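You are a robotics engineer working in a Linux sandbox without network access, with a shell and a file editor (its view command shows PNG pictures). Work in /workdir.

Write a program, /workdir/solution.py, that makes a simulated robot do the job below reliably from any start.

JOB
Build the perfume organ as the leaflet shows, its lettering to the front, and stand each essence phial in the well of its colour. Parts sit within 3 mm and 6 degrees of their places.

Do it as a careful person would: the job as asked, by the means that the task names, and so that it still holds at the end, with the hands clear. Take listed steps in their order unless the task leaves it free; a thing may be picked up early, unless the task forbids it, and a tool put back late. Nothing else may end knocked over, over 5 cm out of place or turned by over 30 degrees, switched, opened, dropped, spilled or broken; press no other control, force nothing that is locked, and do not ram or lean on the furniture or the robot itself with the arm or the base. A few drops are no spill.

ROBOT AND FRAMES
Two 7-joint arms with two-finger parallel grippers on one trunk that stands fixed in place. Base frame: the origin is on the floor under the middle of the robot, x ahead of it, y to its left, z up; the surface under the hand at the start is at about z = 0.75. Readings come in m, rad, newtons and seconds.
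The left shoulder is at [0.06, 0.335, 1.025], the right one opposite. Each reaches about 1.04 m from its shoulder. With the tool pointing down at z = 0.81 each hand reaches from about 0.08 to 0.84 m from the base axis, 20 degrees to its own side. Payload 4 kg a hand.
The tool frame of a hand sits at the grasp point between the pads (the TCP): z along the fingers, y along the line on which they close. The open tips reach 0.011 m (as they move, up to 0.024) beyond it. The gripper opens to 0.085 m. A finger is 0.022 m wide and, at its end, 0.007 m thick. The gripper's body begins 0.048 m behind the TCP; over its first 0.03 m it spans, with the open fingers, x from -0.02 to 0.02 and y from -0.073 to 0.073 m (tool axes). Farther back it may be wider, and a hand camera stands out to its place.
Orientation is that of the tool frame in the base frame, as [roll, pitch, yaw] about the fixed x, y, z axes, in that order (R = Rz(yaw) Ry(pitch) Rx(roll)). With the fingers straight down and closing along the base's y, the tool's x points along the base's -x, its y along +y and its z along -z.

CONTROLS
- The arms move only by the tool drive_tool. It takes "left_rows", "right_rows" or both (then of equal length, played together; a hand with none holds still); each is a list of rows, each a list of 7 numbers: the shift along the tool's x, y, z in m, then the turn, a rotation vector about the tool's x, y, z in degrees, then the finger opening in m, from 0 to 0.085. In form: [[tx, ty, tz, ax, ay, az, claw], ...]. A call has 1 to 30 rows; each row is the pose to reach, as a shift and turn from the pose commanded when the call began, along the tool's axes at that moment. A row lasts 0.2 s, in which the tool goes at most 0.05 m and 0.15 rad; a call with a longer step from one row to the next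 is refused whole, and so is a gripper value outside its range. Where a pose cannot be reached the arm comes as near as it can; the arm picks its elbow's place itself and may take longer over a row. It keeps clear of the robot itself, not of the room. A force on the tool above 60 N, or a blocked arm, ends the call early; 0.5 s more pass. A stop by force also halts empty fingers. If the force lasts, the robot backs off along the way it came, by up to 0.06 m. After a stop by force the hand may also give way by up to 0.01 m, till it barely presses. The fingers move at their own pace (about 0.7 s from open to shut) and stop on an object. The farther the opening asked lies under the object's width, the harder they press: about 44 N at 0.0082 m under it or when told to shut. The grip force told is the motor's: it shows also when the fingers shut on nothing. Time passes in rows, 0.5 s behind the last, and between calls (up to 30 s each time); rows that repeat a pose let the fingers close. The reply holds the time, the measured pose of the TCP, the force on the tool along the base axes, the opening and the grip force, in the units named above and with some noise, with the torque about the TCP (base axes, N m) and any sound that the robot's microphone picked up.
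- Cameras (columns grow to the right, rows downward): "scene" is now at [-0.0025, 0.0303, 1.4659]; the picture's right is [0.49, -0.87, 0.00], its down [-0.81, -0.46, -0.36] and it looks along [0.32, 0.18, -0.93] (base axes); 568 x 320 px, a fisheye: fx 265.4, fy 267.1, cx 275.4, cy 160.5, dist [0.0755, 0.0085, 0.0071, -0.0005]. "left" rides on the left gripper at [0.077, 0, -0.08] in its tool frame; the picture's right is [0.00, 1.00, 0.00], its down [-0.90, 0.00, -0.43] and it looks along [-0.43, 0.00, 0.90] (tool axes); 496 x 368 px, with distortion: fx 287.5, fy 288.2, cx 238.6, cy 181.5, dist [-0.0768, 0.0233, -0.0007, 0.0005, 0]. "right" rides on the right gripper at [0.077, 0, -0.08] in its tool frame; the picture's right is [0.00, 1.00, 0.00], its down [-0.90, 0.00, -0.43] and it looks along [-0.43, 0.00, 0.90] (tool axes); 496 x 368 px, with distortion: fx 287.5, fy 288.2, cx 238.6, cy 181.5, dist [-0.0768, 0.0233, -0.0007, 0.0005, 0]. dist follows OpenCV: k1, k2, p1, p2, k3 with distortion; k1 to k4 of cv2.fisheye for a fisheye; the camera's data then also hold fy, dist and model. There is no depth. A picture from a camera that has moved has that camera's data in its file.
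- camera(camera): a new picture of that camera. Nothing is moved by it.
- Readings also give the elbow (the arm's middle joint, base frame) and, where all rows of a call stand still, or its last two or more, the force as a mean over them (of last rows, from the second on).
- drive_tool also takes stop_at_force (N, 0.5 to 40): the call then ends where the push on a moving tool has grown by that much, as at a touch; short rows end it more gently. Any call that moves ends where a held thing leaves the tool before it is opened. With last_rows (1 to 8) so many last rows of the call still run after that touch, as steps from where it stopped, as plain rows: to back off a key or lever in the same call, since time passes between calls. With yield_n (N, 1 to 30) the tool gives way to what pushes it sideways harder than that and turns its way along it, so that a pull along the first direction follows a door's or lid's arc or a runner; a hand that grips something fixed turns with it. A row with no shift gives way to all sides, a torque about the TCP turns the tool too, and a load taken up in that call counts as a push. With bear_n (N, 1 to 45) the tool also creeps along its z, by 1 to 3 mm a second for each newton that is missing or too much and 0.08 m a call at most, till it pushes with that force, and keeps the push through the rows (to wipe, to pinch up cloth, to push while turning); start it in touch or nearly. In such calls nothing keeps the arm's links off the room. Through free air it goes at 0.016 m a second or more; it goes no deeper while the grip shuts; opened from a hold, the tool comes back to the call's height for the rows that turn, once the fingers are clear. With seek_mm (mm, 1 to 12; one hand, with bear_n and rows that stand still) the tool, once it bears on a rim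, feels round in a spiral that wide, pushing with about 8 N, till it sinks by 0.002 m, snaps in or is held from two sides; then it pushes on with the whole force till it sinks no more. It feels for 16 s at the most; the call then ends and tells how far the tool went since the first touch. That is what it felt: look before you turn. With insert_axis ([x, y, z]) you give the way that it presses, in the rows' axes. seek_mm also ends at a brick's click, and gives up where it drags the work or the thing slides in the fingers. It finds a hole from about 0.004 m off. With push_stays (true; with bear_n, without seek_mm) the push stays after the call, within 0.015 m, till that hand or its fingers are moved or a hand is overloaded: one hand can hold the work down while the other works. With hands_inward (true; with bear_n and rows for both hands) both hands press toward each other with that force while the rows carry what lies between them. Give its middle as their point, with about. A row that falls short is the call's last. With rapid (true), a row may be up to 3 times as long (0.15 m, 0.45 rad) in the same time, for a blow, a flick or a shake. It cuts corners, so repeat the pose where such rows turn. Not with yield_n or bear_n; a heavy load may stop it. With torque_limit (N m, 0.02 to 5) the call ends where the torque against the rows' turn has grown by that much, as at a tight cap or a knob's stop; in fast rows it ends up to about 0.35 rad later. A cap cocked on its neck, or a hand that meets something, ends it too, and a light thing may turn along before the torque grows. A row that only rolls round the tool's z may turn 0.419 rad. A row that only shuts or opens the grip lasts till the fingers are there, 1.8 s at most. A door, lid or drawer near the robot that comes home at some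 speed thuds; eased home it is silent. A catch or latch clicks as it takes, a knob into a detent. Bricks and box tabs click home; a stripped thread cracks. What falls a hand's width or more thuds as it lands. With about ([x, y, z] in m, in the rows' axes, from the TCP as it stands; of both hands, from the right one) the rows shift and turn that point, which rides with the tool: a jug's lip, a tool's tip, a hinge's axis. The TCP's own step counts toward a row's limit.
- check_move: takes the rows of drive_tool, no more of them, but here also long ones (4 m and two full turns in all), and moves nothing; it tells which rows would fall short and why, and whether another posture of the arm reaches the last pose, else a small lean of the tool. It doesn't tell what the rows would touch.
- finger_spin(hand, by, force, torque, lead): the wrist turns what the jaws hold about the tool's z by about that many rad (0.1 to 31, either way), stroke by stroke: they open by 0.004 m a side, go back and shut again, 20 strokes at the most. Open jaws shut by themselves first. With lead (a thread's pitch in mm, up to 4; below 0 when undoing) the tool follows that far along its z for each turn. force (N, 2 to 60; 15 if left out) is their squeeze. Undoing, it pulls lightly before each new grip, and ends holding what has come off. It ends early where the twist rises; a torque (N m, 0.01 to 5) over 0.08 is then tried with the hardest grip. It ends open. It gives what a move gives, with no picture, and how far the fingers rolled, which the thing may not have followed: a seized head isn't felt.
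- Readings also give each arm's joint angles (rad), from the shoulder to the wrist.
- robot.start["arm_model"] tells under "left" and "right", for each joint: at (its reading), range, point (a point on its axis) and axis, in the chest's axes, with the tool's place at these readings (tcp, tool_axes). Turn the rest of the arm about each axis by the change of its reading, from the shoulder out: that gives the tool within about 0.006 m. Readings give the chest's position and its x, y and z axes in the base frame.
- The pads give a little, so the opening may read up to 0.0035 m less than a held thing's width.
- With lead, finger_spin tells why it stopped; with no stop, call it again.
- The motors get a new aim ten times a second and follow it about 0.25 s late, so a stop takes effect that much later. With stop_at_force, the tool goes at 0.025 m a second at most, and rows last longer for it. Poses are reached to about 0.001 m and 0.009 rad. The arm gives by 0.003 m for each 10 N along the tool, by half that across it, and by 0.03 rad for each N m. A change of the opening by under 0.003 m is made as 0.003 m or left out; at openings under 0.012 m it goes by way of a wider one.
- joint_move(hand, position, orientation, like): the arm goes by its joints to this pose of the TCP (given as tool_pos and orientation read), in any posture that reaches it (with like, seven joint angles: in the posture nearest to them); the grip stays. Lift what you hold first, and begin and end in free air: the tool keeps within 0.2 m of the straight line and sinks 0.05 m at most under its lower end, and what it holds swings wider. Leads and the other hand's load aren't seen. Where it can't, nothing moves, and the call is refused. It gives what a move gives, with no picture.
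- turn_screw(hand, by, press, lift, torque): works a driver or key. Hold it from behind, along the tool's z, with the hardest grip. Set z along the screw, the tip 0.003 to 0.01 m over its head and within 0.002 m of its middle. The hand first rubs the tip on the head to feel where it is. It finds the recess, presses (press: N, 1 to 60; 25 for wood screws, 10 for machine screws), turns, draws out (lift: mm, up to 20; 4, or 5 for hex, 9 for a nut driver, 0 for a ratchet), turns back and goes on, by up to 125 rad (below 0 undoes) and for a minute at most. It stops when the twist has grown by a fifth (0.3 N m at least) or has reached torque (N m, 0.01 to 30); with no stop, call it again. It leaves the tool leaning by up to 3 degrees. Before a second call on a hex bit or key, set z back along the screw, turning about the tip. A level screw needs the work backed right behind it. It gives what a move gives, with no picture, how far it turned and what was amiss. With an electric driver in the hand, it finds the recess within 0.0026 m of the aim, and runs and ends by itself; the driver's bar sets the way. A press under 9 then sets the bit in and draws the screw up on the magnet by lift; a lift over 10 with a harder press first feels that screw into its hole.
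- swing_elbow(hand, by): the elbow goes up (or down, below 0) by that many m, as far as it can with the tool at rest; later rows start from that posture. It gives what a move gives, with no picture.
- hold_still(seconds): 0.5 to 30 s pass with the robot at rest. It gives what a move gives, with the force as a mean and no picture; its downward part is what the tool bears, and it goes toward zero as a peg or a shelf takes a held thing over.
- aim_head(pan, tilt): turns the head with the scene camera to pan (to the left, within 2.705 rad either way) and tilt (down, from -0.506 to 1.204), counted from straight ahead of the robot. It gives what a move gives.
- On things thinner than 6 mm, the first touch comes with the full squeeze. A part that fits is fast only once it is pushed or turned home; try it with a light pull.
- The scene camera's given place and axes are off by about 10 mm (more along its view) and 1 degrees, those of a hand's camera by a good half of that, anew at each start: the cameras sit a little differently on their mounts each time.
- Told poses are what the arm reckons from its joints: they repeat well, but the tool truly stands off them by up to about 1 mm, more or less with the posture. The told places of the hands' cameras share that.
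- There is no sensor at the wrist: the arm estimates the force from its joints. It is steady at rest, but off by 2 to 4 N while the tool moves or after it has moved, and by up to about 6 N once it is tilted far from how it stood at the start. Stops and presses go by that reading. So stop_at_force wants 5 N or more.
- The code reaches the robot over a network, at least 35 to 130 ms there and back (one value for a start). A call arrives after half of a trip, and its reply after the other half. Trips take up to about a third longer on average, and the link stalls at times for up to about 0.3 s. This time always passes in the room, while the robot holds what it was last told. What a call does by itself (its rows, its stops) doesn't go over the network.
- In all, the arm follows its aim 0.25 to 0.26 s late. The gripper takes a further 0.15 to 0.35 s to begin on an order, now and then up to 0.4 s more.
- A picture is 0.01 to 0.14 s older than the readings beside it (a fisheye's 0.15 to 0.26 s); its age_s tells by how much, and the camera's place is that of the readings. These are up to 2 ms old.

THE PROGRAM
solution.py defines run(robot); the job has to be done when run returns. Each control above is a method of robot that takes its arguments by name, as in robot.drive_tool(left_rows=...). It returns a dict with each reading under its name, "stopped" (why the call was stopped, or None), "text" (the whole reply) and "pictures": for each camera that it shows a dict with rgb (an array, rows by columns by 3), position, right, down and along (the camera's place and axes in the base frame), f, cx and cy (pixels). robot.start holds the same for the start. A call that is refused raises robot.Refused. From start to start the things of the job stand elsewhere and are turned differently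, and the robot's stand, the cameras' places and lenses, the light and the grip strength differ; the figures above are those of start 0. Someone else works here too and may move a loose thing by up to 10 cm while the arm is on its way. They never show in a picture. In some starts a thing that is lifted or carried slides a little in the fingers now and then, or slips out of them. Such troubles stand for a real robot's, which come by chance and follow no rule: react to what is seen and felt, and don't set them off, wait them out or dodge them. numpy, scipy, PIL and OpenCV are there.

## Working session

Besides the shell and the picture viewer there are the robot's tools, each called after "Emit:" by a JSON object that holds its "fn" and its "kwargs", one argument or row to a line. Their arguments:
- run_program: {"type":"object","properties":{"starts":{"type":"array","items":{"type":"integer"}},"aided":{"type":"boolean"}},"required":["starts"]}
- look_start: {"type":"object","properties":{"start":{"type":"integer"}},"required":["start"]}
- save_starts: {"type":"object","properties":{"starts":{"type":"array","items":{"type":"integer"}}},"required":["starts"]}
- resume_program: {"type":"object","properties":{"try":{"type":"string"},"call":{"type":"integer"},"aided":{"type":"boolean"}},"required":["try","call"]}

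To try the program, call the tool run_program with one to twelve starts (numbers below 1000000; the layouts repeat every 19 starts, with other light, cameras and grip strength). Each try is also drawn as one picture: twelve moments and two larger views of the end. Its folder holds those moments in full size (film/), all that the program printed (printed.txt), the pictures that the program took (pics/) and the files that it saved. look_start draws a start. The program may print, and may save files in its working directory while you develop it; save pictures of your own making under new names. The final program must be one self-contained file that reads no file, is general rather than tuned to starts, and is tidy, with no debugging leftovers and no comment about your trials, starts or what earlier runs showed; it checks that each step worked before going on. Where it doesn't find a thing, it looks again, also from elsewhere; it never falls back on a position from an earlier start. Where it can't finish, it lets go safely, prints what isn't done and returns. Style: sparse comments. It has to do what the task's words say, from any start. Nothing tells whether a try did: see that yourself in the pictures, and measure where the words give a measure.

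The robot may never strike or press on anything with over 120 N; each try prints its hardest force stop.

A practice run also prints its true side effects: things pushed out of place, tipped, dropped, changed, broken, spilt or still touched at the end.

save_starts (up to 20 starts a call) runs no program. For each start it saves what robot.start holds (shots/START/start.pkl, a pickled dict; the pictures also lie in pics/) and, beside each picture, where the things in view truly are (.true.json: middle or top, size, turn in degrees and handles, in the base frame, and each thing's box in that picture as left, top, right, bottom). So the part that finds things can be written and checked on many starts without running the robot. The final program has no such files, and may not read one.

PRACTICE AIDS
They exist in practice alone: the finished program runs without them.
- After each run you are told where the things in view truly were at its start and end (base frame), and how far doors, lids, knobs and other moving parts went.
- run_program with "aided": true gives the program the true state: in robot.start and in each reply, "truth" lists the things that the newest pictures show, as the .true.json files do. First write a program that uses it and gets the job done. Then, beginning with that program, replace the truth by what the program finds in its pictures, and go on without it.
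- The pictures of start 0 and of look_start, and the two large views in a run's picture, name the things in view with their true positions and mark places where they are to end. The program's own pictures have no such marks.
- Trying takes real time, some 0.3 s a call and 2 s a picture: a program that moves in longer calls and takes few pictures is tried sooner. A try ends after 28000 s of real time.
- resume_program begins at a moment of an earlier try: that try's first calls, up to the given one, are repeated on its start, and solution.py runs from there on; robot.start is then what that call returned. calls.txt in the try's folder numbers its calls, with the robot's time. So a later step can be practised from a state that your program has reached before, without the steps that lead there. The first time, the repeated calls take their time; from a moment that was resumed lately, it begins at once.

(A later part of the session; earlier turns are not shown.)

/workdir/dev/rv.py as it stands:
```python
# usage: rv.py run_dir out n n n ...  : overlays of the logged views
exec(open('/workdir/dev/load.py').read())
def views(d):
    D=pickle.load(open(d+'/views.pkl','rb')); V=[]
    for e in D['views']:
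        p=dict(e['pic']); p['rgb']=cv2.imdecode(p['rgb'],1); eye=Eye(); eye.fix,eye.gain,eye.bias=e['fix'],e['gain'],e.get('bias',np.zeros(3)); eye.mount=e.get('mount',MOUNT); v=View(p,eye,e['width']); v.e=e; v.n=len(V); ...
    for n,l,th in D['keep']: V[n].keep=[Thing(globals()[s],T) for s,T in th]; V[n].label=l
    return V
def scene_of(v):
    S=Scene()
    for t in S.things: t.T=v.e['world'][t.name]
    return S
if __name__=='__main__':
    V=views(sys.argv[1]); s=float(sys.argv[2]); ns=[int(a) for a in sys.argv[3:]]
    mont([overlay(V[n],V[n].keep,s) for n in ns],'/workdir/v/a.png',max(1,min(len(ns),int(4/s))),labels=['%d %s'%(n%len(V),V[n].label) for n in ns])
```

Emit:
{"fn": "resume_program", "kwargs": {
  "try": "045_start102",
  "call": 219,
  "aided": true
}}

```text
start 102: the program ran to its end; ended at 677 s after 70 calls; force stops 0; side effects: none; picture: runs/046_start102/film.png
truly, at the start (base frame, m): organ base middle [0.488, 0.1, 0.77], turned -90.0 degrees; stepped cheek middle [0.576, -0.218, 0.845], turned -180.0 degrees; stepped cheek middle [0.628, -0.218, 0.845], turned -180.0 degrees; green tier middle [0.479, 0.39, 0.767], turned -90.0 degrees; brown essence phial middle [0.456, -0.288, 0.788], turned 96.0 degrees; black essence phial middle [0.403, -0.213, 0.788], turned -134.0 degrees; teal essence phial middle [0.519, -0.154, 0.788], turned -43.0 degrees; grey essence phial middle [0.461, -0.095, 0.788], turned -108.0 degrees; pink tier middle [0.555, 0.39, 0.767], turned -90.0 degrees; red essence phial middle [0.403, -0.095, 0.788], turned -160.0 degrees; purple essence phial middle [0.519, -0.272, 0.788], turned -17.0 degrees; pink essence phial middle [0.458, -0.17, 0.788], turned 177.0 degrees; blue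 essence phial middle [0.403, -0.272, 0.788], turned -121.0 degrees; cream tier middle [0.37, 0.399, 0.767], turned -99.0 degrees; yellow essence phial middle [0.519, -0.213, 0.788], turned -30.0 degrees; green essence phial middle [0.461, -0.213, 0.788], turned -82.0 degrees
truly, at the end (base frame, m): organ base middle [0.488, 0.1, 0.77], turned -90.0 degrees; stepped cheek middle [0.509, -0.011, 0.859], turned -90.0 degrees; stepped cheek middle [0.509, 0.212, 0.859], turned -90.0 degrees; green tier middle [0.452, 0.1, 0.801], turned -90.0 degrees; brown essence phial middle [0.456, -0.288, 0.788], turned 96.0 degrees; black essence phial middle [0.403, -0.213, 0.788], turned -134.0 degrees; teal essence phial middle [0.519, -0.154, 0.788], turned -43.0 degrees; grey essence phial middle [0.461, -0.095, 0.788], turned -108.0 degrees; pink tier middle [0.5, 0.101, 0.833], turned -90.0 degrees; red essence phial middle [0.403, -0.095, 0.788], turned -160.0 degrees; purple essence phial middle [0.519, -0.272, 0.788], turned -17.0 degrees; pink essence phial middle [0.458, -0.17, 0.788], turned 177.0 degrees; blue essence phial middle [0.403, -0.272, 0.788], turned -121.0 degrees; cream tier middle [0.37, 0.399, 0.767], turned -99.0 degrees; yellow essence phial middle [0.519, -0.213, 0.788], turned -30.0 degrees; green essence phial middle [0.461, -0.213, 0.788], turned -82.0 degrees
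Not in place: cream tier, crest, yellow phial, green phial, white phial, orange phial, red phial, purple phial, pink phial, blue phial, brown phial, black phial, teal phial, grey phial, strip pot
calls 70 sim 676.6 pics 25 real 213
```

Emit:
{"fn": "resume_program", "kwargs": {
  "try": "045_start104",
  "call": 175,
  "aided": true
}}

```text
start 104: the program ran to its end; ended at 933 s after 195 calls; force stops 0; side effects: none; picture: runs/047_start104/film.png
truly, at the start (base frame, m): organ base middle [0.442, 0.0, 0.77], turned -90.0 degrees; stepped cheek middle [0.531, -0.318, 0.845], turned -180.0 degrees; stepped cheek middle [0.583, -0.318, 0.845], turned -180.0 degrees; green tier middle [0.433, 0.29, 0.767], turned -90.0 degrees; brown essence phial middle [0.416, -0.372, 0.788], turned -69.0 degrees; black essence phial middle [0.358, -0.313, 0.788], turned -134.0 degrees; teal essence phial middle [0.474, -0.254, 0.788], turned -43.0 degrees; grey essence phial middle [0.416, -0.195, 0.788], turned -108.0 degrees; pink tier middle [0.509, 0.29, 0.767], turned -90.0 degrees; red essence phial middle [0.358, -0.195, 0.788], turned -160.0 degrees; purple essence phial middle [0.474, -0.372, 0.788], turned -17.0 degrees; pink essence phial middle [0.416, -0.254, 0.788], turned -95.0 degrees; blue essence phial middle [0.342, -0.36, 0.788], turned -167.0 degrees; cream tier middle [0.347, 0.308, 0.767], turned -90.0 degrees; yellow essence phial middle [0.474, -0.313, 0.788], turned -30.0 degrees; green essence phial middle [0.416, -0.313, 0.788], turned -82.0 degrees
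truly, at the end (base frame, m): organ base middle [0.442, 0.0, 0.77], turned -90.0 degrees; stepped cheek middle [0.463, 0.112, 0.859], turned -90.0 degrees; stepped cheek middle [0.464, -0.112, 0.859], turned -90.0 degrees; green tier middle [0.407, -0.001, 0.801], turned -90.0 degrees; brown essence phial middle [0.416, -0.372, 0.788], turned -69.0 degrees; black essence phial middle [0.358, -0.313, 0.788], turned -134.0 degrees; teal essence phial middle [0.474, -0.254, 0.788], turned -43.0 degrees; grey essence phial middle [0.416, -0.195, 0.788], turned -108.0 degrees; pink tier middle [0.455, -0.001, 0.833], turned -90.0 degrees; red essence phial middle [0.358, -0.195, 0.788], turned -160.0 degrees; purple essence phial middle [0.474, -0.372, 0.788], turned -17.0 degrees; pink essence phial middle [0.416, -0.254, 0.788], turned -95.0 degrees; blue essence phial middle [0.342, -0.359, 0.788], turned -167.0 degrees; cream tier middle [0.336, 0.183, 0.777], turned -107.0 degrees; yellow essence phial middle [0.474, -0.313, 0.788], turned -30.0 degrees; green essence phial middle [0.416, -0.313, 0.788], turned -82.0 degrees
no grip for the cream tier
no grip for the cream tier
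no grip for the cream tier
no grip for the cream tier
no grip for the cream tier
no grip for the cream tier
the crest slipped out of the fingers
Not in place: cream tier, yellow phial, green phial, white phial, orange phial, red phial, purple phial, pink phial, blue phial, brown phial, black phial, teal phial, grey phial, strip pot
calls 195 sim 932.9 pics 66 real 581
```

Emit:
{"fn": "resume_program", "kwargs": {
  "try": "045_start105",
  "call": 239,
  "aided": true
}}

```text
start 105: the program ran to its end; ended at 2468 s after 629 calls; force stops 0; side effects: or tier0 on the floor; picture: runs/048_start105/film.png
truly, at the start (base frame, m): organ base middle [0.488, 0.15, 0.77], turned -90.0 degrees; stepped cheek middle [0.576, -0.168, 0.845], turned -180.0 degrees; stepped cheek middle [0.628, -0.168, 0.845], turned -180.0 degrees; green tier middle [0.479, 0.44, 0.767], turned -90.0 degrees; brown essence phial middle [0.461, -0.222, 0.788], turned -69.0 degrees; black essence phial middle [0.403, -0.163, 0.788], turned -134.0 degrees; teal essence phial middle [0.519, -0.104, 0.788], turned -43.0 degrees; grey essence phial middle [0.461, -0.045, 0.788], turned -108.0 degrees; pink tier middle [0.555, 0.44, 0.767], turned -90.0 degrees; red essence phial middle [0.384, -0.047, 0.788], turned -61.0 degrees; purple essence phial middle [0.519, -0.222, 0.788], turned -17.0 degrees; pink essence phial middle [0.461, -0.104, 0.788], turned -95.0 degrees; blue essence phial middle [0.403, -0.222, 0.788], turned -121.0 degrees; cream tier middle [0.328, 0.212, 0.758], turned 88.0 degrees; yellow essence phial middle [0.519, -0.163, 0.788], turned -30.0 degrees; green essence phial middle [0.461, -0.163, 0.788], turned -82.0 degrees
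truly, at the end (base frame, m): organ base middle [0.488, 0.15, 0.77], turned -90.0 degrees; stepped cheek middle [0.509, 0.038, 0.859], turned -90.0 degrees; stepped cheek middle [0.509, 0.263, 0.859], turned -90.0 degrees; green tier middle [0.203, 0.166, 0.046], turned 87.0 degrees; brown essence phial middle [0.461, -0.222, 0.788], turned -69.0 degrees; black essence phial middle [0.403, -0.163, 0.788], turned -134.0 degrees; teal essence phial middle [0.519, -0.104, 0.788], turned -43.0 degrees; grey essence phial middle [0.461, -0.045, 0.788], turned -108.0 degrees; pink tier middle [0.5, 0.15, 0.833], turned -90.0 degrees; red essence phial middle [0.384, -0.047, 0.788], turned -61.0 degrees; purple essence phial middle [0.519, -0.222, 0.788], turned -17.0 degrees; pink essence phial middle [0.461, -0.104, 0.788], turned -95.0 degrees; blue essence phial middle [0.403, -0.222, 0.788], turned -121.0 degrees; cream tier middle [0.33, 0.212, 0.758], turned 88.0 degrees; yellow essence phial middle [0.519, -0.163, 0.788], turned -30.0 degrees; green essence phial middle [0.461, -0.163, 0.788], turned -82.0 degrees
the green tier is not where it was
the green tier is not where it was
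the green tier is not where it was
no grip for the cream tier
no grip for the cream tier
no grip for the cream tier
no grip for the cream tier
no grip for the cream tier
no grip for the cream tier
Not in place: green tier, cream tier, yellow phial, green phial, white phial, orange phial, red phial, purple phial, pink phial, blue phial, brown phial, black phial, teal phial, grey phial, strip pot
calls 629 sim 2468.0 pics 239 real 5128
```

Emit:
{"fn": "resume_program", "kwargs": {
  "try": "045_start110",
  "call": 201,
  "aided": true
}}

```text
start 110: the program ran to its end; ended at 664 s after 97 calls; force stops 0; side effects: none; picture: runs/049_start110/film.png
truly, at the start (base frame, m): organ base middle [0.538, 0.05, 0.77], turned -90.0 degrees; stepped cheek middle [0.626, -0.268, 0.845], turned -180.0 degrees; stepped cheek middle [0.678, -0.268, 0.845], turned -180.0 degrees; green tier middle [0.529, 0.34, 0.767], turned -90.0 degrees; brown essence phial middle [0.511, -0.322, 0.788], turned -69.0 degrees; black essence phial middle [0.453, -0.263, 0.788], turned -134.0 degrees; teal essence phial middle [0.569, -0.204, 0.788], turned -43.0 degrees; grey essence phial middle [0.511, -0.145, 0.788], turned -108.0 degrees; pink tier middle [0.605, 0.34, 0.767], turned -90.0 degrees; red essence phial middle [0.453, -0.145, 0.788], turned -160.0 degrees; purple essence phial middle [0.569, -0.322, 0.788], turned -17.0 degrees; pink essence phial middle [0.511, -0.204, 0.788], turned -95.0 degrees; blue essence phial middle [0.453, -0.322, 0.788], turned -121.0 degrees; cream tier middle [0.453, 0.34, 0.767], turned -90.0 degrees; yellow essence phial middle [0.569, -0.263, 0.788], turned -30.0 degrees; green essence phial middle [0.504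, -0.277, 0.788], turned 171.0 degrees
truly, at the end (base frame, m): organ base middle [0.538, 0.05, 0.77], turned -90.0 degrees; stepped cheek middle [0.559, 0.162, 0.859], turned -90.0 degrees; stepped cheek middle [0.559, -0.062, 0.859], turned -90.0 degrees; green tier middle [0.503, 0.05, 0.801], turned -90.0 degrees; brown essence phial middle [0.511, -0.322, 0.788], turned -69.0 degrees; black essence phial middle [0.453, -0.263, 0.788], turned -134.0 degrees; teal essence phial middle [0.569, -0.204, 0.788], turned -43.0 degrees; grey essence phial middle [0.511, -0.145, 0.788], turned -108.0 degrees; pink tier middle [0.55, 0.05, 0.833], turned -90.0 degrees; red essence phial middle [0.453, -0.145, 0.788], turned -160.0 degrees; purple essence phial middle [0.569, -0.322, 0.788], turned -17.0 degrees; pink essence phial middle [0.511, -0.204, 0.788], turned -95.0 degrees; blue essence phial middle [0.453, -0.322, 0.788], turned -121.0 degrees; cream tier middle [0.598, 0.05, 0.865], turned -90.0 degrees; yellow essence phial middle [0.569, -0.263, 0.788], turned -30.0 degrees; green essence phial middle [0.504, -0.277, 0.788], turned 171.0 degrees
no grip for the crest
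Not in place: yellow phial, green phial, white phial, orange phial, red phial, purple phial, pink phial, blue phial, brown phial, black phial, teal phial, grey phial, strip pot
calls 97 sim 663.5 pics 30 real 330
```

Emit:
{"fn": "resume_program", "kwargs": {
  "try": "045_start108",
  "call": 212,
  "aided": true
}}

```text
start 108: the program ran to its end; ended at 666 s after 102 calls; force stops 0; side effects: none; picture: runs/050_start108/film.png
truly, at the start (base frame, m): organ base middle [0.488, 0.0, 0.77], turned -90.0 degrees; stepped cheek middle [0.576, -0.318, 0.845], turned -180.0 degrees; stepped cheek middle [0.628, -0.318, 0.845], turned -180.0 degrees; green tier middle [0.493, 0.349, 0.767], turned -88.0 degrees; brown essence phial middle [0.461, -0.372, 0.788], turned -69.0 degrees; black essence phial middle [0.403, -0.313, 0.788], turned -134.0 degrees; teal essence phial middle [0.519, -0.254, 0.788], turned -43.0 degrees; grey essence phial middle [0.461, -0.195, 0.788], turned -108.0 degrees; pink tier middle [0.555, 0.29, 0.767], turned -90.0 degrees; red essence phial middle [0.403, -0.195, 0.788], turned -160.0 degrees; purple essence phial middle [0.519, -0.372, 0.788], turned -17.0 degrees; pink essence phial middle [0.461, -0.254, 0.788], turned -95.0 degrees; blue essence phial middle [0.384, -0.371, 0.788], turned 77.0 degrees; cream tier middle [0.406, 0.305, 0.767], turned -92.0 degrees; yellow essence phial middle [0.519, -0.313, 0.788], turned -30.0 degrees; green essence phial middle [0.461, -0.313, 0.788], turned -82.0 degrees
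truly, at the end (base frame, m): organ base middle [0.488, 0.0, 0.77], turned -90.0 degrees; stepped cheek middle [0.508, 0.113, 0.859], turned -90.0 degrees; stepped cheek middle [0.509, -0.112, 0.859], turned -90.0 degrees; green tier middle [0.452, 0.0, 0.801], turned -90.0 degrees; brown essence phial middle [0.461, -0.372, 0.788], turned -69.0 degrees; black essence phial middle [0.403, -0.313, 0.788], turned -134.0 degrees; teal essence phial middle [0.519, -0.254, 0.788], turned -43.0 degrees; grey essence phial middle [0.461, -0.195, 0.788], turned -108.0 degrees; pink tier middle [0.5, 0.001, 0.833], turned -89.0 degrees; red essence phial middle [0.403, -0.195, 0.788], turned -160.0 degrees; purple essence phial middle [0.519, -0.372, 0.788], turned -17.0 degrees; pink essence phial middle [0.461, -0.254, 0.788], turned -95.0 degrees; blue essence phial middle [0.384, -0.371, 0.788], turned 77.0 degrees; cream tier middle [0.547, 0.001, 0.865], turned -90.0 degrees; yellow essence phial middle [0.519, -0.313, 0.788], turned -30.0 degrees; green essence phial middle [0.461, -0.313, 0.788], turned -82.0 degrees
no grip for the crest
Not in place: yellow phial, green phial, white phial, orange phial, red phial, purple phial, pink phial, blue phial, brown phial, black phial, teal phial, grey phial, strip pot
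calls 102 sim 665.9 pics 33 real 151
```

```bash
cd /workdir; for k in 046 047 048 049 050; do echo == $k; grep -E "found|TROUBLE|NOTE|sweep|call|SLID|BLOCK| in |Error" runs/${k}_*/log.txt | cut -c1-110 | uniq | head -24; done
```

```text
== 046
  found pink tier 0.96 hue 0.3 lean 180 [444.1 146.5 826.5]
pink tier left 4.0 right 5.3 call 14
 in [-0.3  0.   0.9  3.  -0.7 -1.5] [-0.3 -0.5  2.2] stopped in row 19 
look over call 51
== 047
  found cream tier 0.94 hue 0.6 lean 149 [333.3 182.7 784.1]
cream tier NOTE draw left [-21.7  12.5   0. ] [338.5 178.  787.9] call 15
TROUBLE 21 ('no grip for the cream tier',) None
  found cream tier 0.94 hue 0.9 lean 149 [333.2 182.7 784.2]
cream tier NOTE draw left [-21.7  12.5   0. ] [338.3 177.9 788. ] call 34
TROUBLE 40 ('no grip for the cream tier',) None
  found cream tier 0.93 hue 0.9 lean 149 [333.1 182.7 784.2]
cream tier NOTE draw left [-21.7  12.5   0. ] [338.3 177.9 788. ] call 53
TROUBLE 59 ('no grip for the cream tier',) None
  found cream tier 0.89 hue 1.0 lean 150 [333.2 182.7 784.1]
cream tier NOTE draw left [-21.7  12.5   0. ] [338.4 177.9 787.8] call 72
TROUBLE 78 ('no grip for the cream tier',) None
  found cream tier 0.90 hue 1.0 lean 150 [333.1 182.7 784. ]
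cream tier NOTE draw left [-21.7  12.5   0. ] [338.2 177.9 787.6] call 91
TROUBLE 97 ('no grip for the cream tier',) None
  found cream tier 0.93 hue 1.0 lean 150 [332.8 182.9 784. ]
cream tier NOTE draw left [-21.7  12.5   0. ] [338.  178.1 787.6] call 110
TROUBLE 116 ('no grip for the cream tier',) None
  found cream tier 0.93 hue 1.0 lean 150 [332.9 183.  783.9]
crest left 2.2 call 128
TROUBLE 139 ('the crest slipped out of the fingers',) None
  found crest 0.78 hue 0.2 lean 0 [573.2 285.8 758.4]
crest left 2.2 call 153
 in [ 0.3  0.2 -1.   2.3  1.3  0.8] [2.1 3.1 5.2] None
== 048
  found green tier 0.78 hue 0.3 lean 180 [316.  264.6 784. ]
 sweep for cream tier [0.3 0.2 0.8]
 sweep for cream tier [0.7 0.3 0.8]
  found cream tier 0.91 hue 0.0 lean 178 [326.4 211.4 767.4]
green tier right 5.8 left 2.4 call 111
 SLID 47 0.87 0.20 175 [ -4.3  -0.4  -7.    2.1 201.8  -2.8]
TROUBLE 127 ('the green tier is not where it was',) None
green tier right 5.9 left 2.4 call 151
 SLID 60 0.86 0.18 171 [  3.2  -0.1  12.3  -0.1 357.8   0. ]
TROUBLE 168 ('the green tier is not where it was',) None
 NOTE unwind right green tier
TROUBLE 179 ('the green tier is not where it was',) None
 sweep for green tier [ 0.6 -0.2  0.8]
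 sweep for green tier [0.4 0.2 0.9]
 sweep for green tier [ 0.6 -0.3  0.8]
 sweep for green tier [0.4 0.2 0.8]
 sweep for green tier [ 0.6 -0.1  0.8]
 sweep for green tier [ 0.5 -0.3  0.8]
pink tier left 3.0 call 486
 in [ 0.1  0.6  0.9 -1.   1.2 -1. ] [ 0.  -0.1  0.3] stopped in row 19 
TROUBLE 506 ('no grip for the cream tier',) None
TROUBLE 518 ('no grip for the cream tier',) None
TROUBLE 531 ('no grip for the cream tier',) None
TROUBLE 544 ('no grip for the cream tier',) None
== 049
  found crest 0.56 hue 0.6 lean 12 [711.8 211.  750.3]
  found crest 0.74 hue 0.1 lean 104 [764.4 190.3 761. ]
crest NOTE draw left [-25.   0.   0.] [745.2 195.7 761.4] call 21
TROUBLE 27 ('no grip for the crest',) None
  found crest 0.61 hue 0.1 lean 57 [704.5 192.6 746.5]
  found crest 0.71 hue 0.1 lean 95 [755.1 189.9 760.2]
crest left 6.2 right 3.6 call 41
 SLID 16 0.71 0.88 118 [ -3.1  -0.    4.5 -21.6 -18.3  -6.2]
 in [-0.1  0.2 -0.5 -1.4  3.1 -2.5] [ 1.  -0.8  2.8] None
look over call 77
== 050
  found crest 0.82 hue 0.3 lean 0 [740.2 169.9 749.1]
crest NOTE draw left [-25.   0.   0.] [745.1 169.4 794.1] call 22
TROUBLE 28 ('no grip for the crest',) None
  found crest 0.88 hue 0.1 lean 94 [727.5 170.7 758.8]
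crest left 2.4 right 1.9 call 43
 SLID 22 0.97 0.97 52 [  0.6   0.2   0.8   0.9 -24.    0.7]
 BLOCKED [-2.   0.7  3.3 -3.1 18.1  2.2] [-1.5 -1.   2.2] stopped in row 19 
 in [-1.1  0.6  1.8  6.4 16.4 -3.3] [-0.2 -1.2  1.4] stopped in row 19 
look over call 86
```

```bash
cd /workdir && awk '/call 111/ {s=1} s' runs/048_start105/log.txt | grep -v " nb " | cut -c1-170 | head -18; python3 dev/rv.py runs/048_start105 1 46 47 48 49 60 61 62 63
```

```text
green tier right 5.8 left 2.4 call 111
  confirm green tier [44] 0.87 0.89 100 hue 0.1 [-0.1  0.7 -0.8  1.   0.3 -1.9]
  confirm green tier [45] 0.77 0.79 87 hue 0.1 [ 0.1 -1.1 -0.2  0.2  0.1  0.3]
  confirm green tier [46] 0.81 0.82 64 hue 0.6 [ 0.5  0.1  0.5  1.1 -0.7 -2.6]
 grip 43.9 [ 1.   2.2 -2.7]
   refit | 0.43 0.48 67 [-0.4 -1.8 -0.5 19.2 -5.6 17.2] | 0.87 0.20 175 [  4.4  -0.4   3.4   3.4 201.8  -0.7]
 SLID 47 0.87 0.20 175 [ -4.3  -0.4  -7.    2.1 201.8  -2.8]
   refit | 0.21 0.15 223 [-0.6 -0.2  2.2  3.7  0.7  1.6] | 0.36 0.15 222 [  10.7    0.9    4.9   96.3 -115.2    5.7]
  confirm green tier [48] 0.21 0.15 223 hue 0.5 [-0.2  2.3  0.1  0.7  0.4  4. ]
TROUBLE 127 ('the green tier is not where it was',) None
   refit | 0.76 0.13 175 [ 0.6  0.  -0.2 -0.1 -1.2 -0. ] | 0.80 0.27 169 [ 5.1 -0.4 -0.2  0.1 -1.3 -0.2]
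 hand 49 0.76 0.13 175 [ 0.3  0.  -0.6 -0.1 -1.2  0.1]
  confirm green tier [50] 0.85 0.84 81 hue 0.1 [-2.   4.5 -0.3  2.2  0.8 -3.9]
  confirm left cheek [51, 52, 53, 54, 55, 56] 0.84 0.76 371 hue 0.7 [ 1.1 -0.2 -0.1  0.  -0.6  8.6]
  confirm right cheek [51, 52, 53, 54, 55, 56] 0.78 0.69 1017 hue 0.1 [ 0.1 -0.4 -0.7 -0.6 -2.3 -4.6]
  confirm base [51, 52, 53, 54, 55, 56] 0.86 0.81 2457 hue 0.0 [ 0.   0.3 -0.3  0.8  1.9 -0.5]
  confirm yellow phial [51, 52, 53, 54, 55, 56] 0.93 0.91 353 hue 0.1 [-0.1  0.3 -0.  -2.1 -1.4 -0.2]
  confirm green phial [51, 52, 53, 54, 55, 56] 0.84 0.79 404 hue 0.3 [ 0.1  0.3  0.1 -3.2 -0.7  0.1]
```

View /workdir/v/a.png

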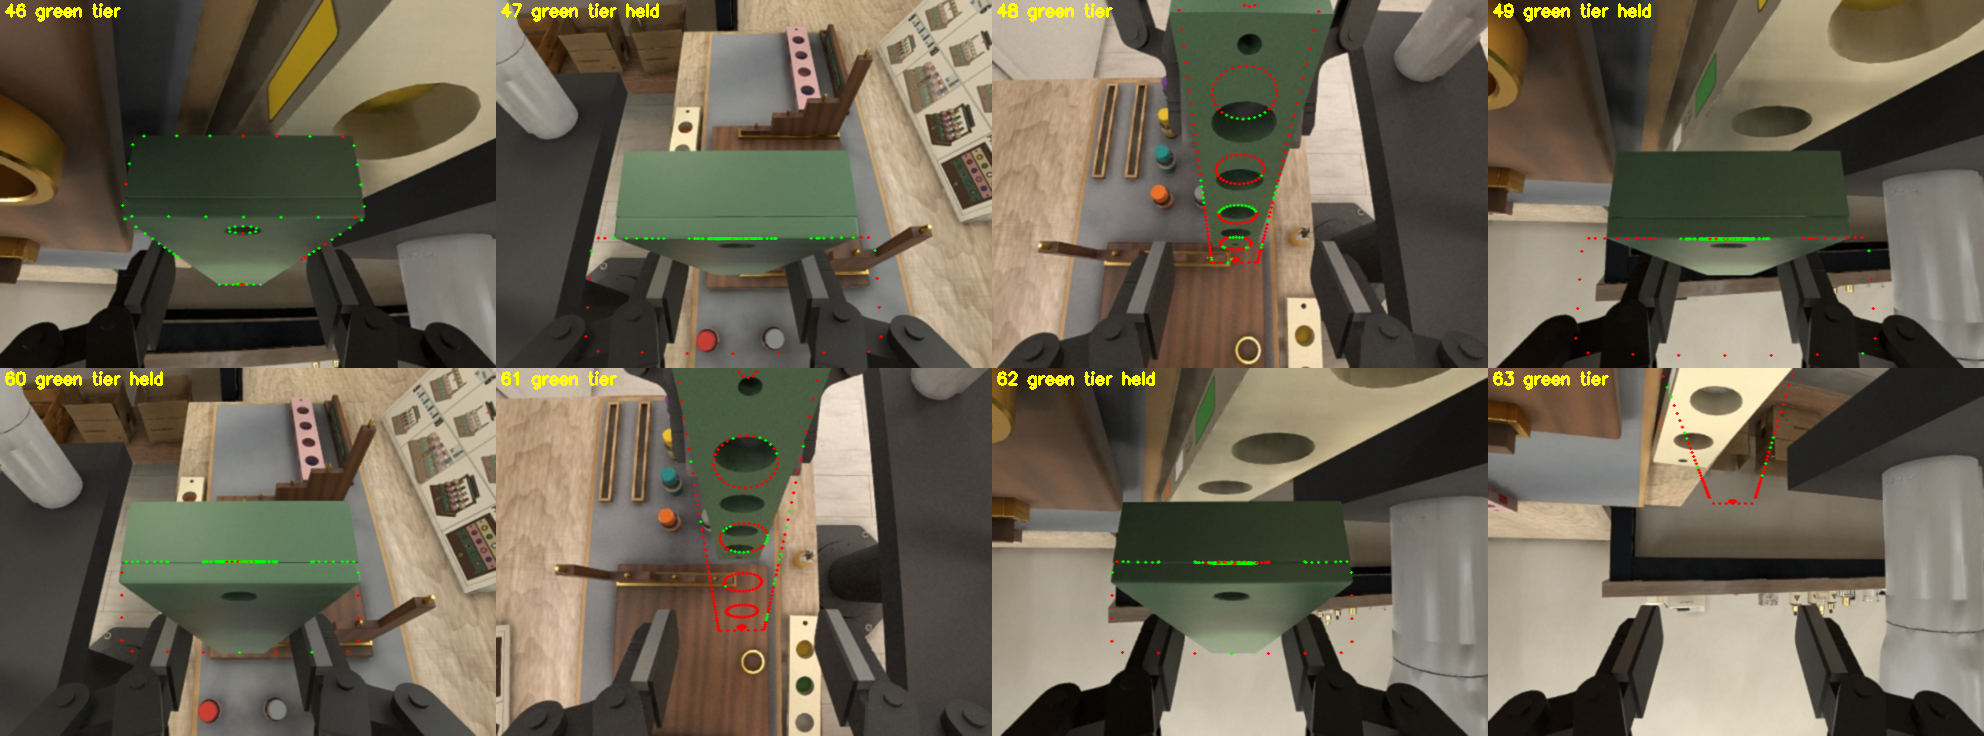

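```bash
cd /workdir; ls; ls src dev; wc -l src/*.py; cat dev/mk.sh; cat dev/sub.py; diff -rq src dev/src_v24
```

```text
data
dev
pics
runs
shots
solution.py
src
start0
v
dev:
ba.py
base0.py
cal_l11.pkl
cal_l6.pkl
cal_l7.pkl
cal_r11.pkl
cal_r6.pkl
cal_r7.pkl
ck.py
collect.py
crop.py
dbg.py
drop.py
drop2.py
ends.py
held_ds.py
hl.py
load.py
meas.py
mk.sh
mont.py
ortho.py
rv.py
src_v15
src_v16
src_v17
src_v18
src_v19
src_v20
src_v21
src_v22
src_v23
src_v24
st_drop.py
stat.py
state.py
state2.py
sub.py
sum.sh
t1.py
t2.py
t3.py
t4.py
t5.py
t6.py
t7.py
t_b1.py
t_b2.py
t_b3.py
t_b4.py
t_b5.py
t_board.py
t_c10.py
t_c5.py
t_c6.py
t_c7.py
t_c8.py
t_c9.py
t_cal.py
t_cal2.py
t_cal3.py
t_cal4.py
t_chan.py
t_ck.py
t_ck2.py
t_ck3.py
t_crest.py
t_crest2.py
t_crest3.py
t_crest4.py
t_crest5.py
t_dr.py
t_drop.py
t_f1.py
t_f2.py
t_f3.py
t_fing.py
t_h1.py
t_h2.py
t_h3.py
t_h4.py
t_h5.py
t_h6.py
t_h7.py
t_h8.py
t_l1.py
t_p10.py
t_p11.py
t_p12.py
t_p13.py
t_p20.py
t_p9.py
t_pin.py
t_pl.py
t_plan.py
t_pot.py
t_pot2.py
t_r1.py
t_r2.py
t_r3.py
t_ring.py
t_route.py
t_s2.py
t_s3.py
t_scan.py
t_search.py
t_seat.py
t_sl.py
t_sl2.py
t_slips.py
t_unwrap.py
t_w1.py
t_w2.py
t_x.py
x1.py
x2.py
x_servo.py

src:
a_geom.py
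b_shapes.py
c_vision.py
d_search.py
e_scene.py
f_joints.py
g_arm.py
h_grips.py
i_moves.py
j_job.py
k_job.py
    92 src/a_geom.py
   356 src/b_shapes.py
   229 src/c_vision.py
   143 src/d_search.py
   251 src/e_scene.py
   148 src/f_joints.py
   149 src/g_arm.py
   152 src/h_grips.py
   127 src/i_moves.py
   217 src/j_job.py
   158 src/k_job.py
  2022 total
#!/bin/bash
# usage: mk.sh [extra files]  -> solution.py
cd /workdir; cat src/*.py "$@" > solution.py; python3 -c "import ast;ast.parse(open('solution.py').read())"
def sub(f,*pairs):
    f='/workdir/src/'+f if not f.startswith(('/','dev/')) else f
    s=open(f).read()
    for a,b in zip(pairs[::2],pairs[1::2]):
        assert s.count(a)==1,(f,a,s.count(a)); s=s.replace(a,b)
    open(f,'w').write(s)
Files src/b_shapes.py and dev/src_v24/b_shapes.py differ
Files src/c_vision.py and dev/src_v24/c_vision.py differ
Files src/d_search.py and dev/src_v24/d_search.py differ
Files src/e_scene.py and dev/src_v24/e_scene.py differ
Files src/g_arm.py and dev/src_v24/g_arm.py differ
Files src/h_grips.py and dev/src_v24/h_grips.py differ
Files src/j_job.py and dev/src_v24/j_job.py differ
Files src/k_job.py and dev/src_v24/k_job.py differ
```

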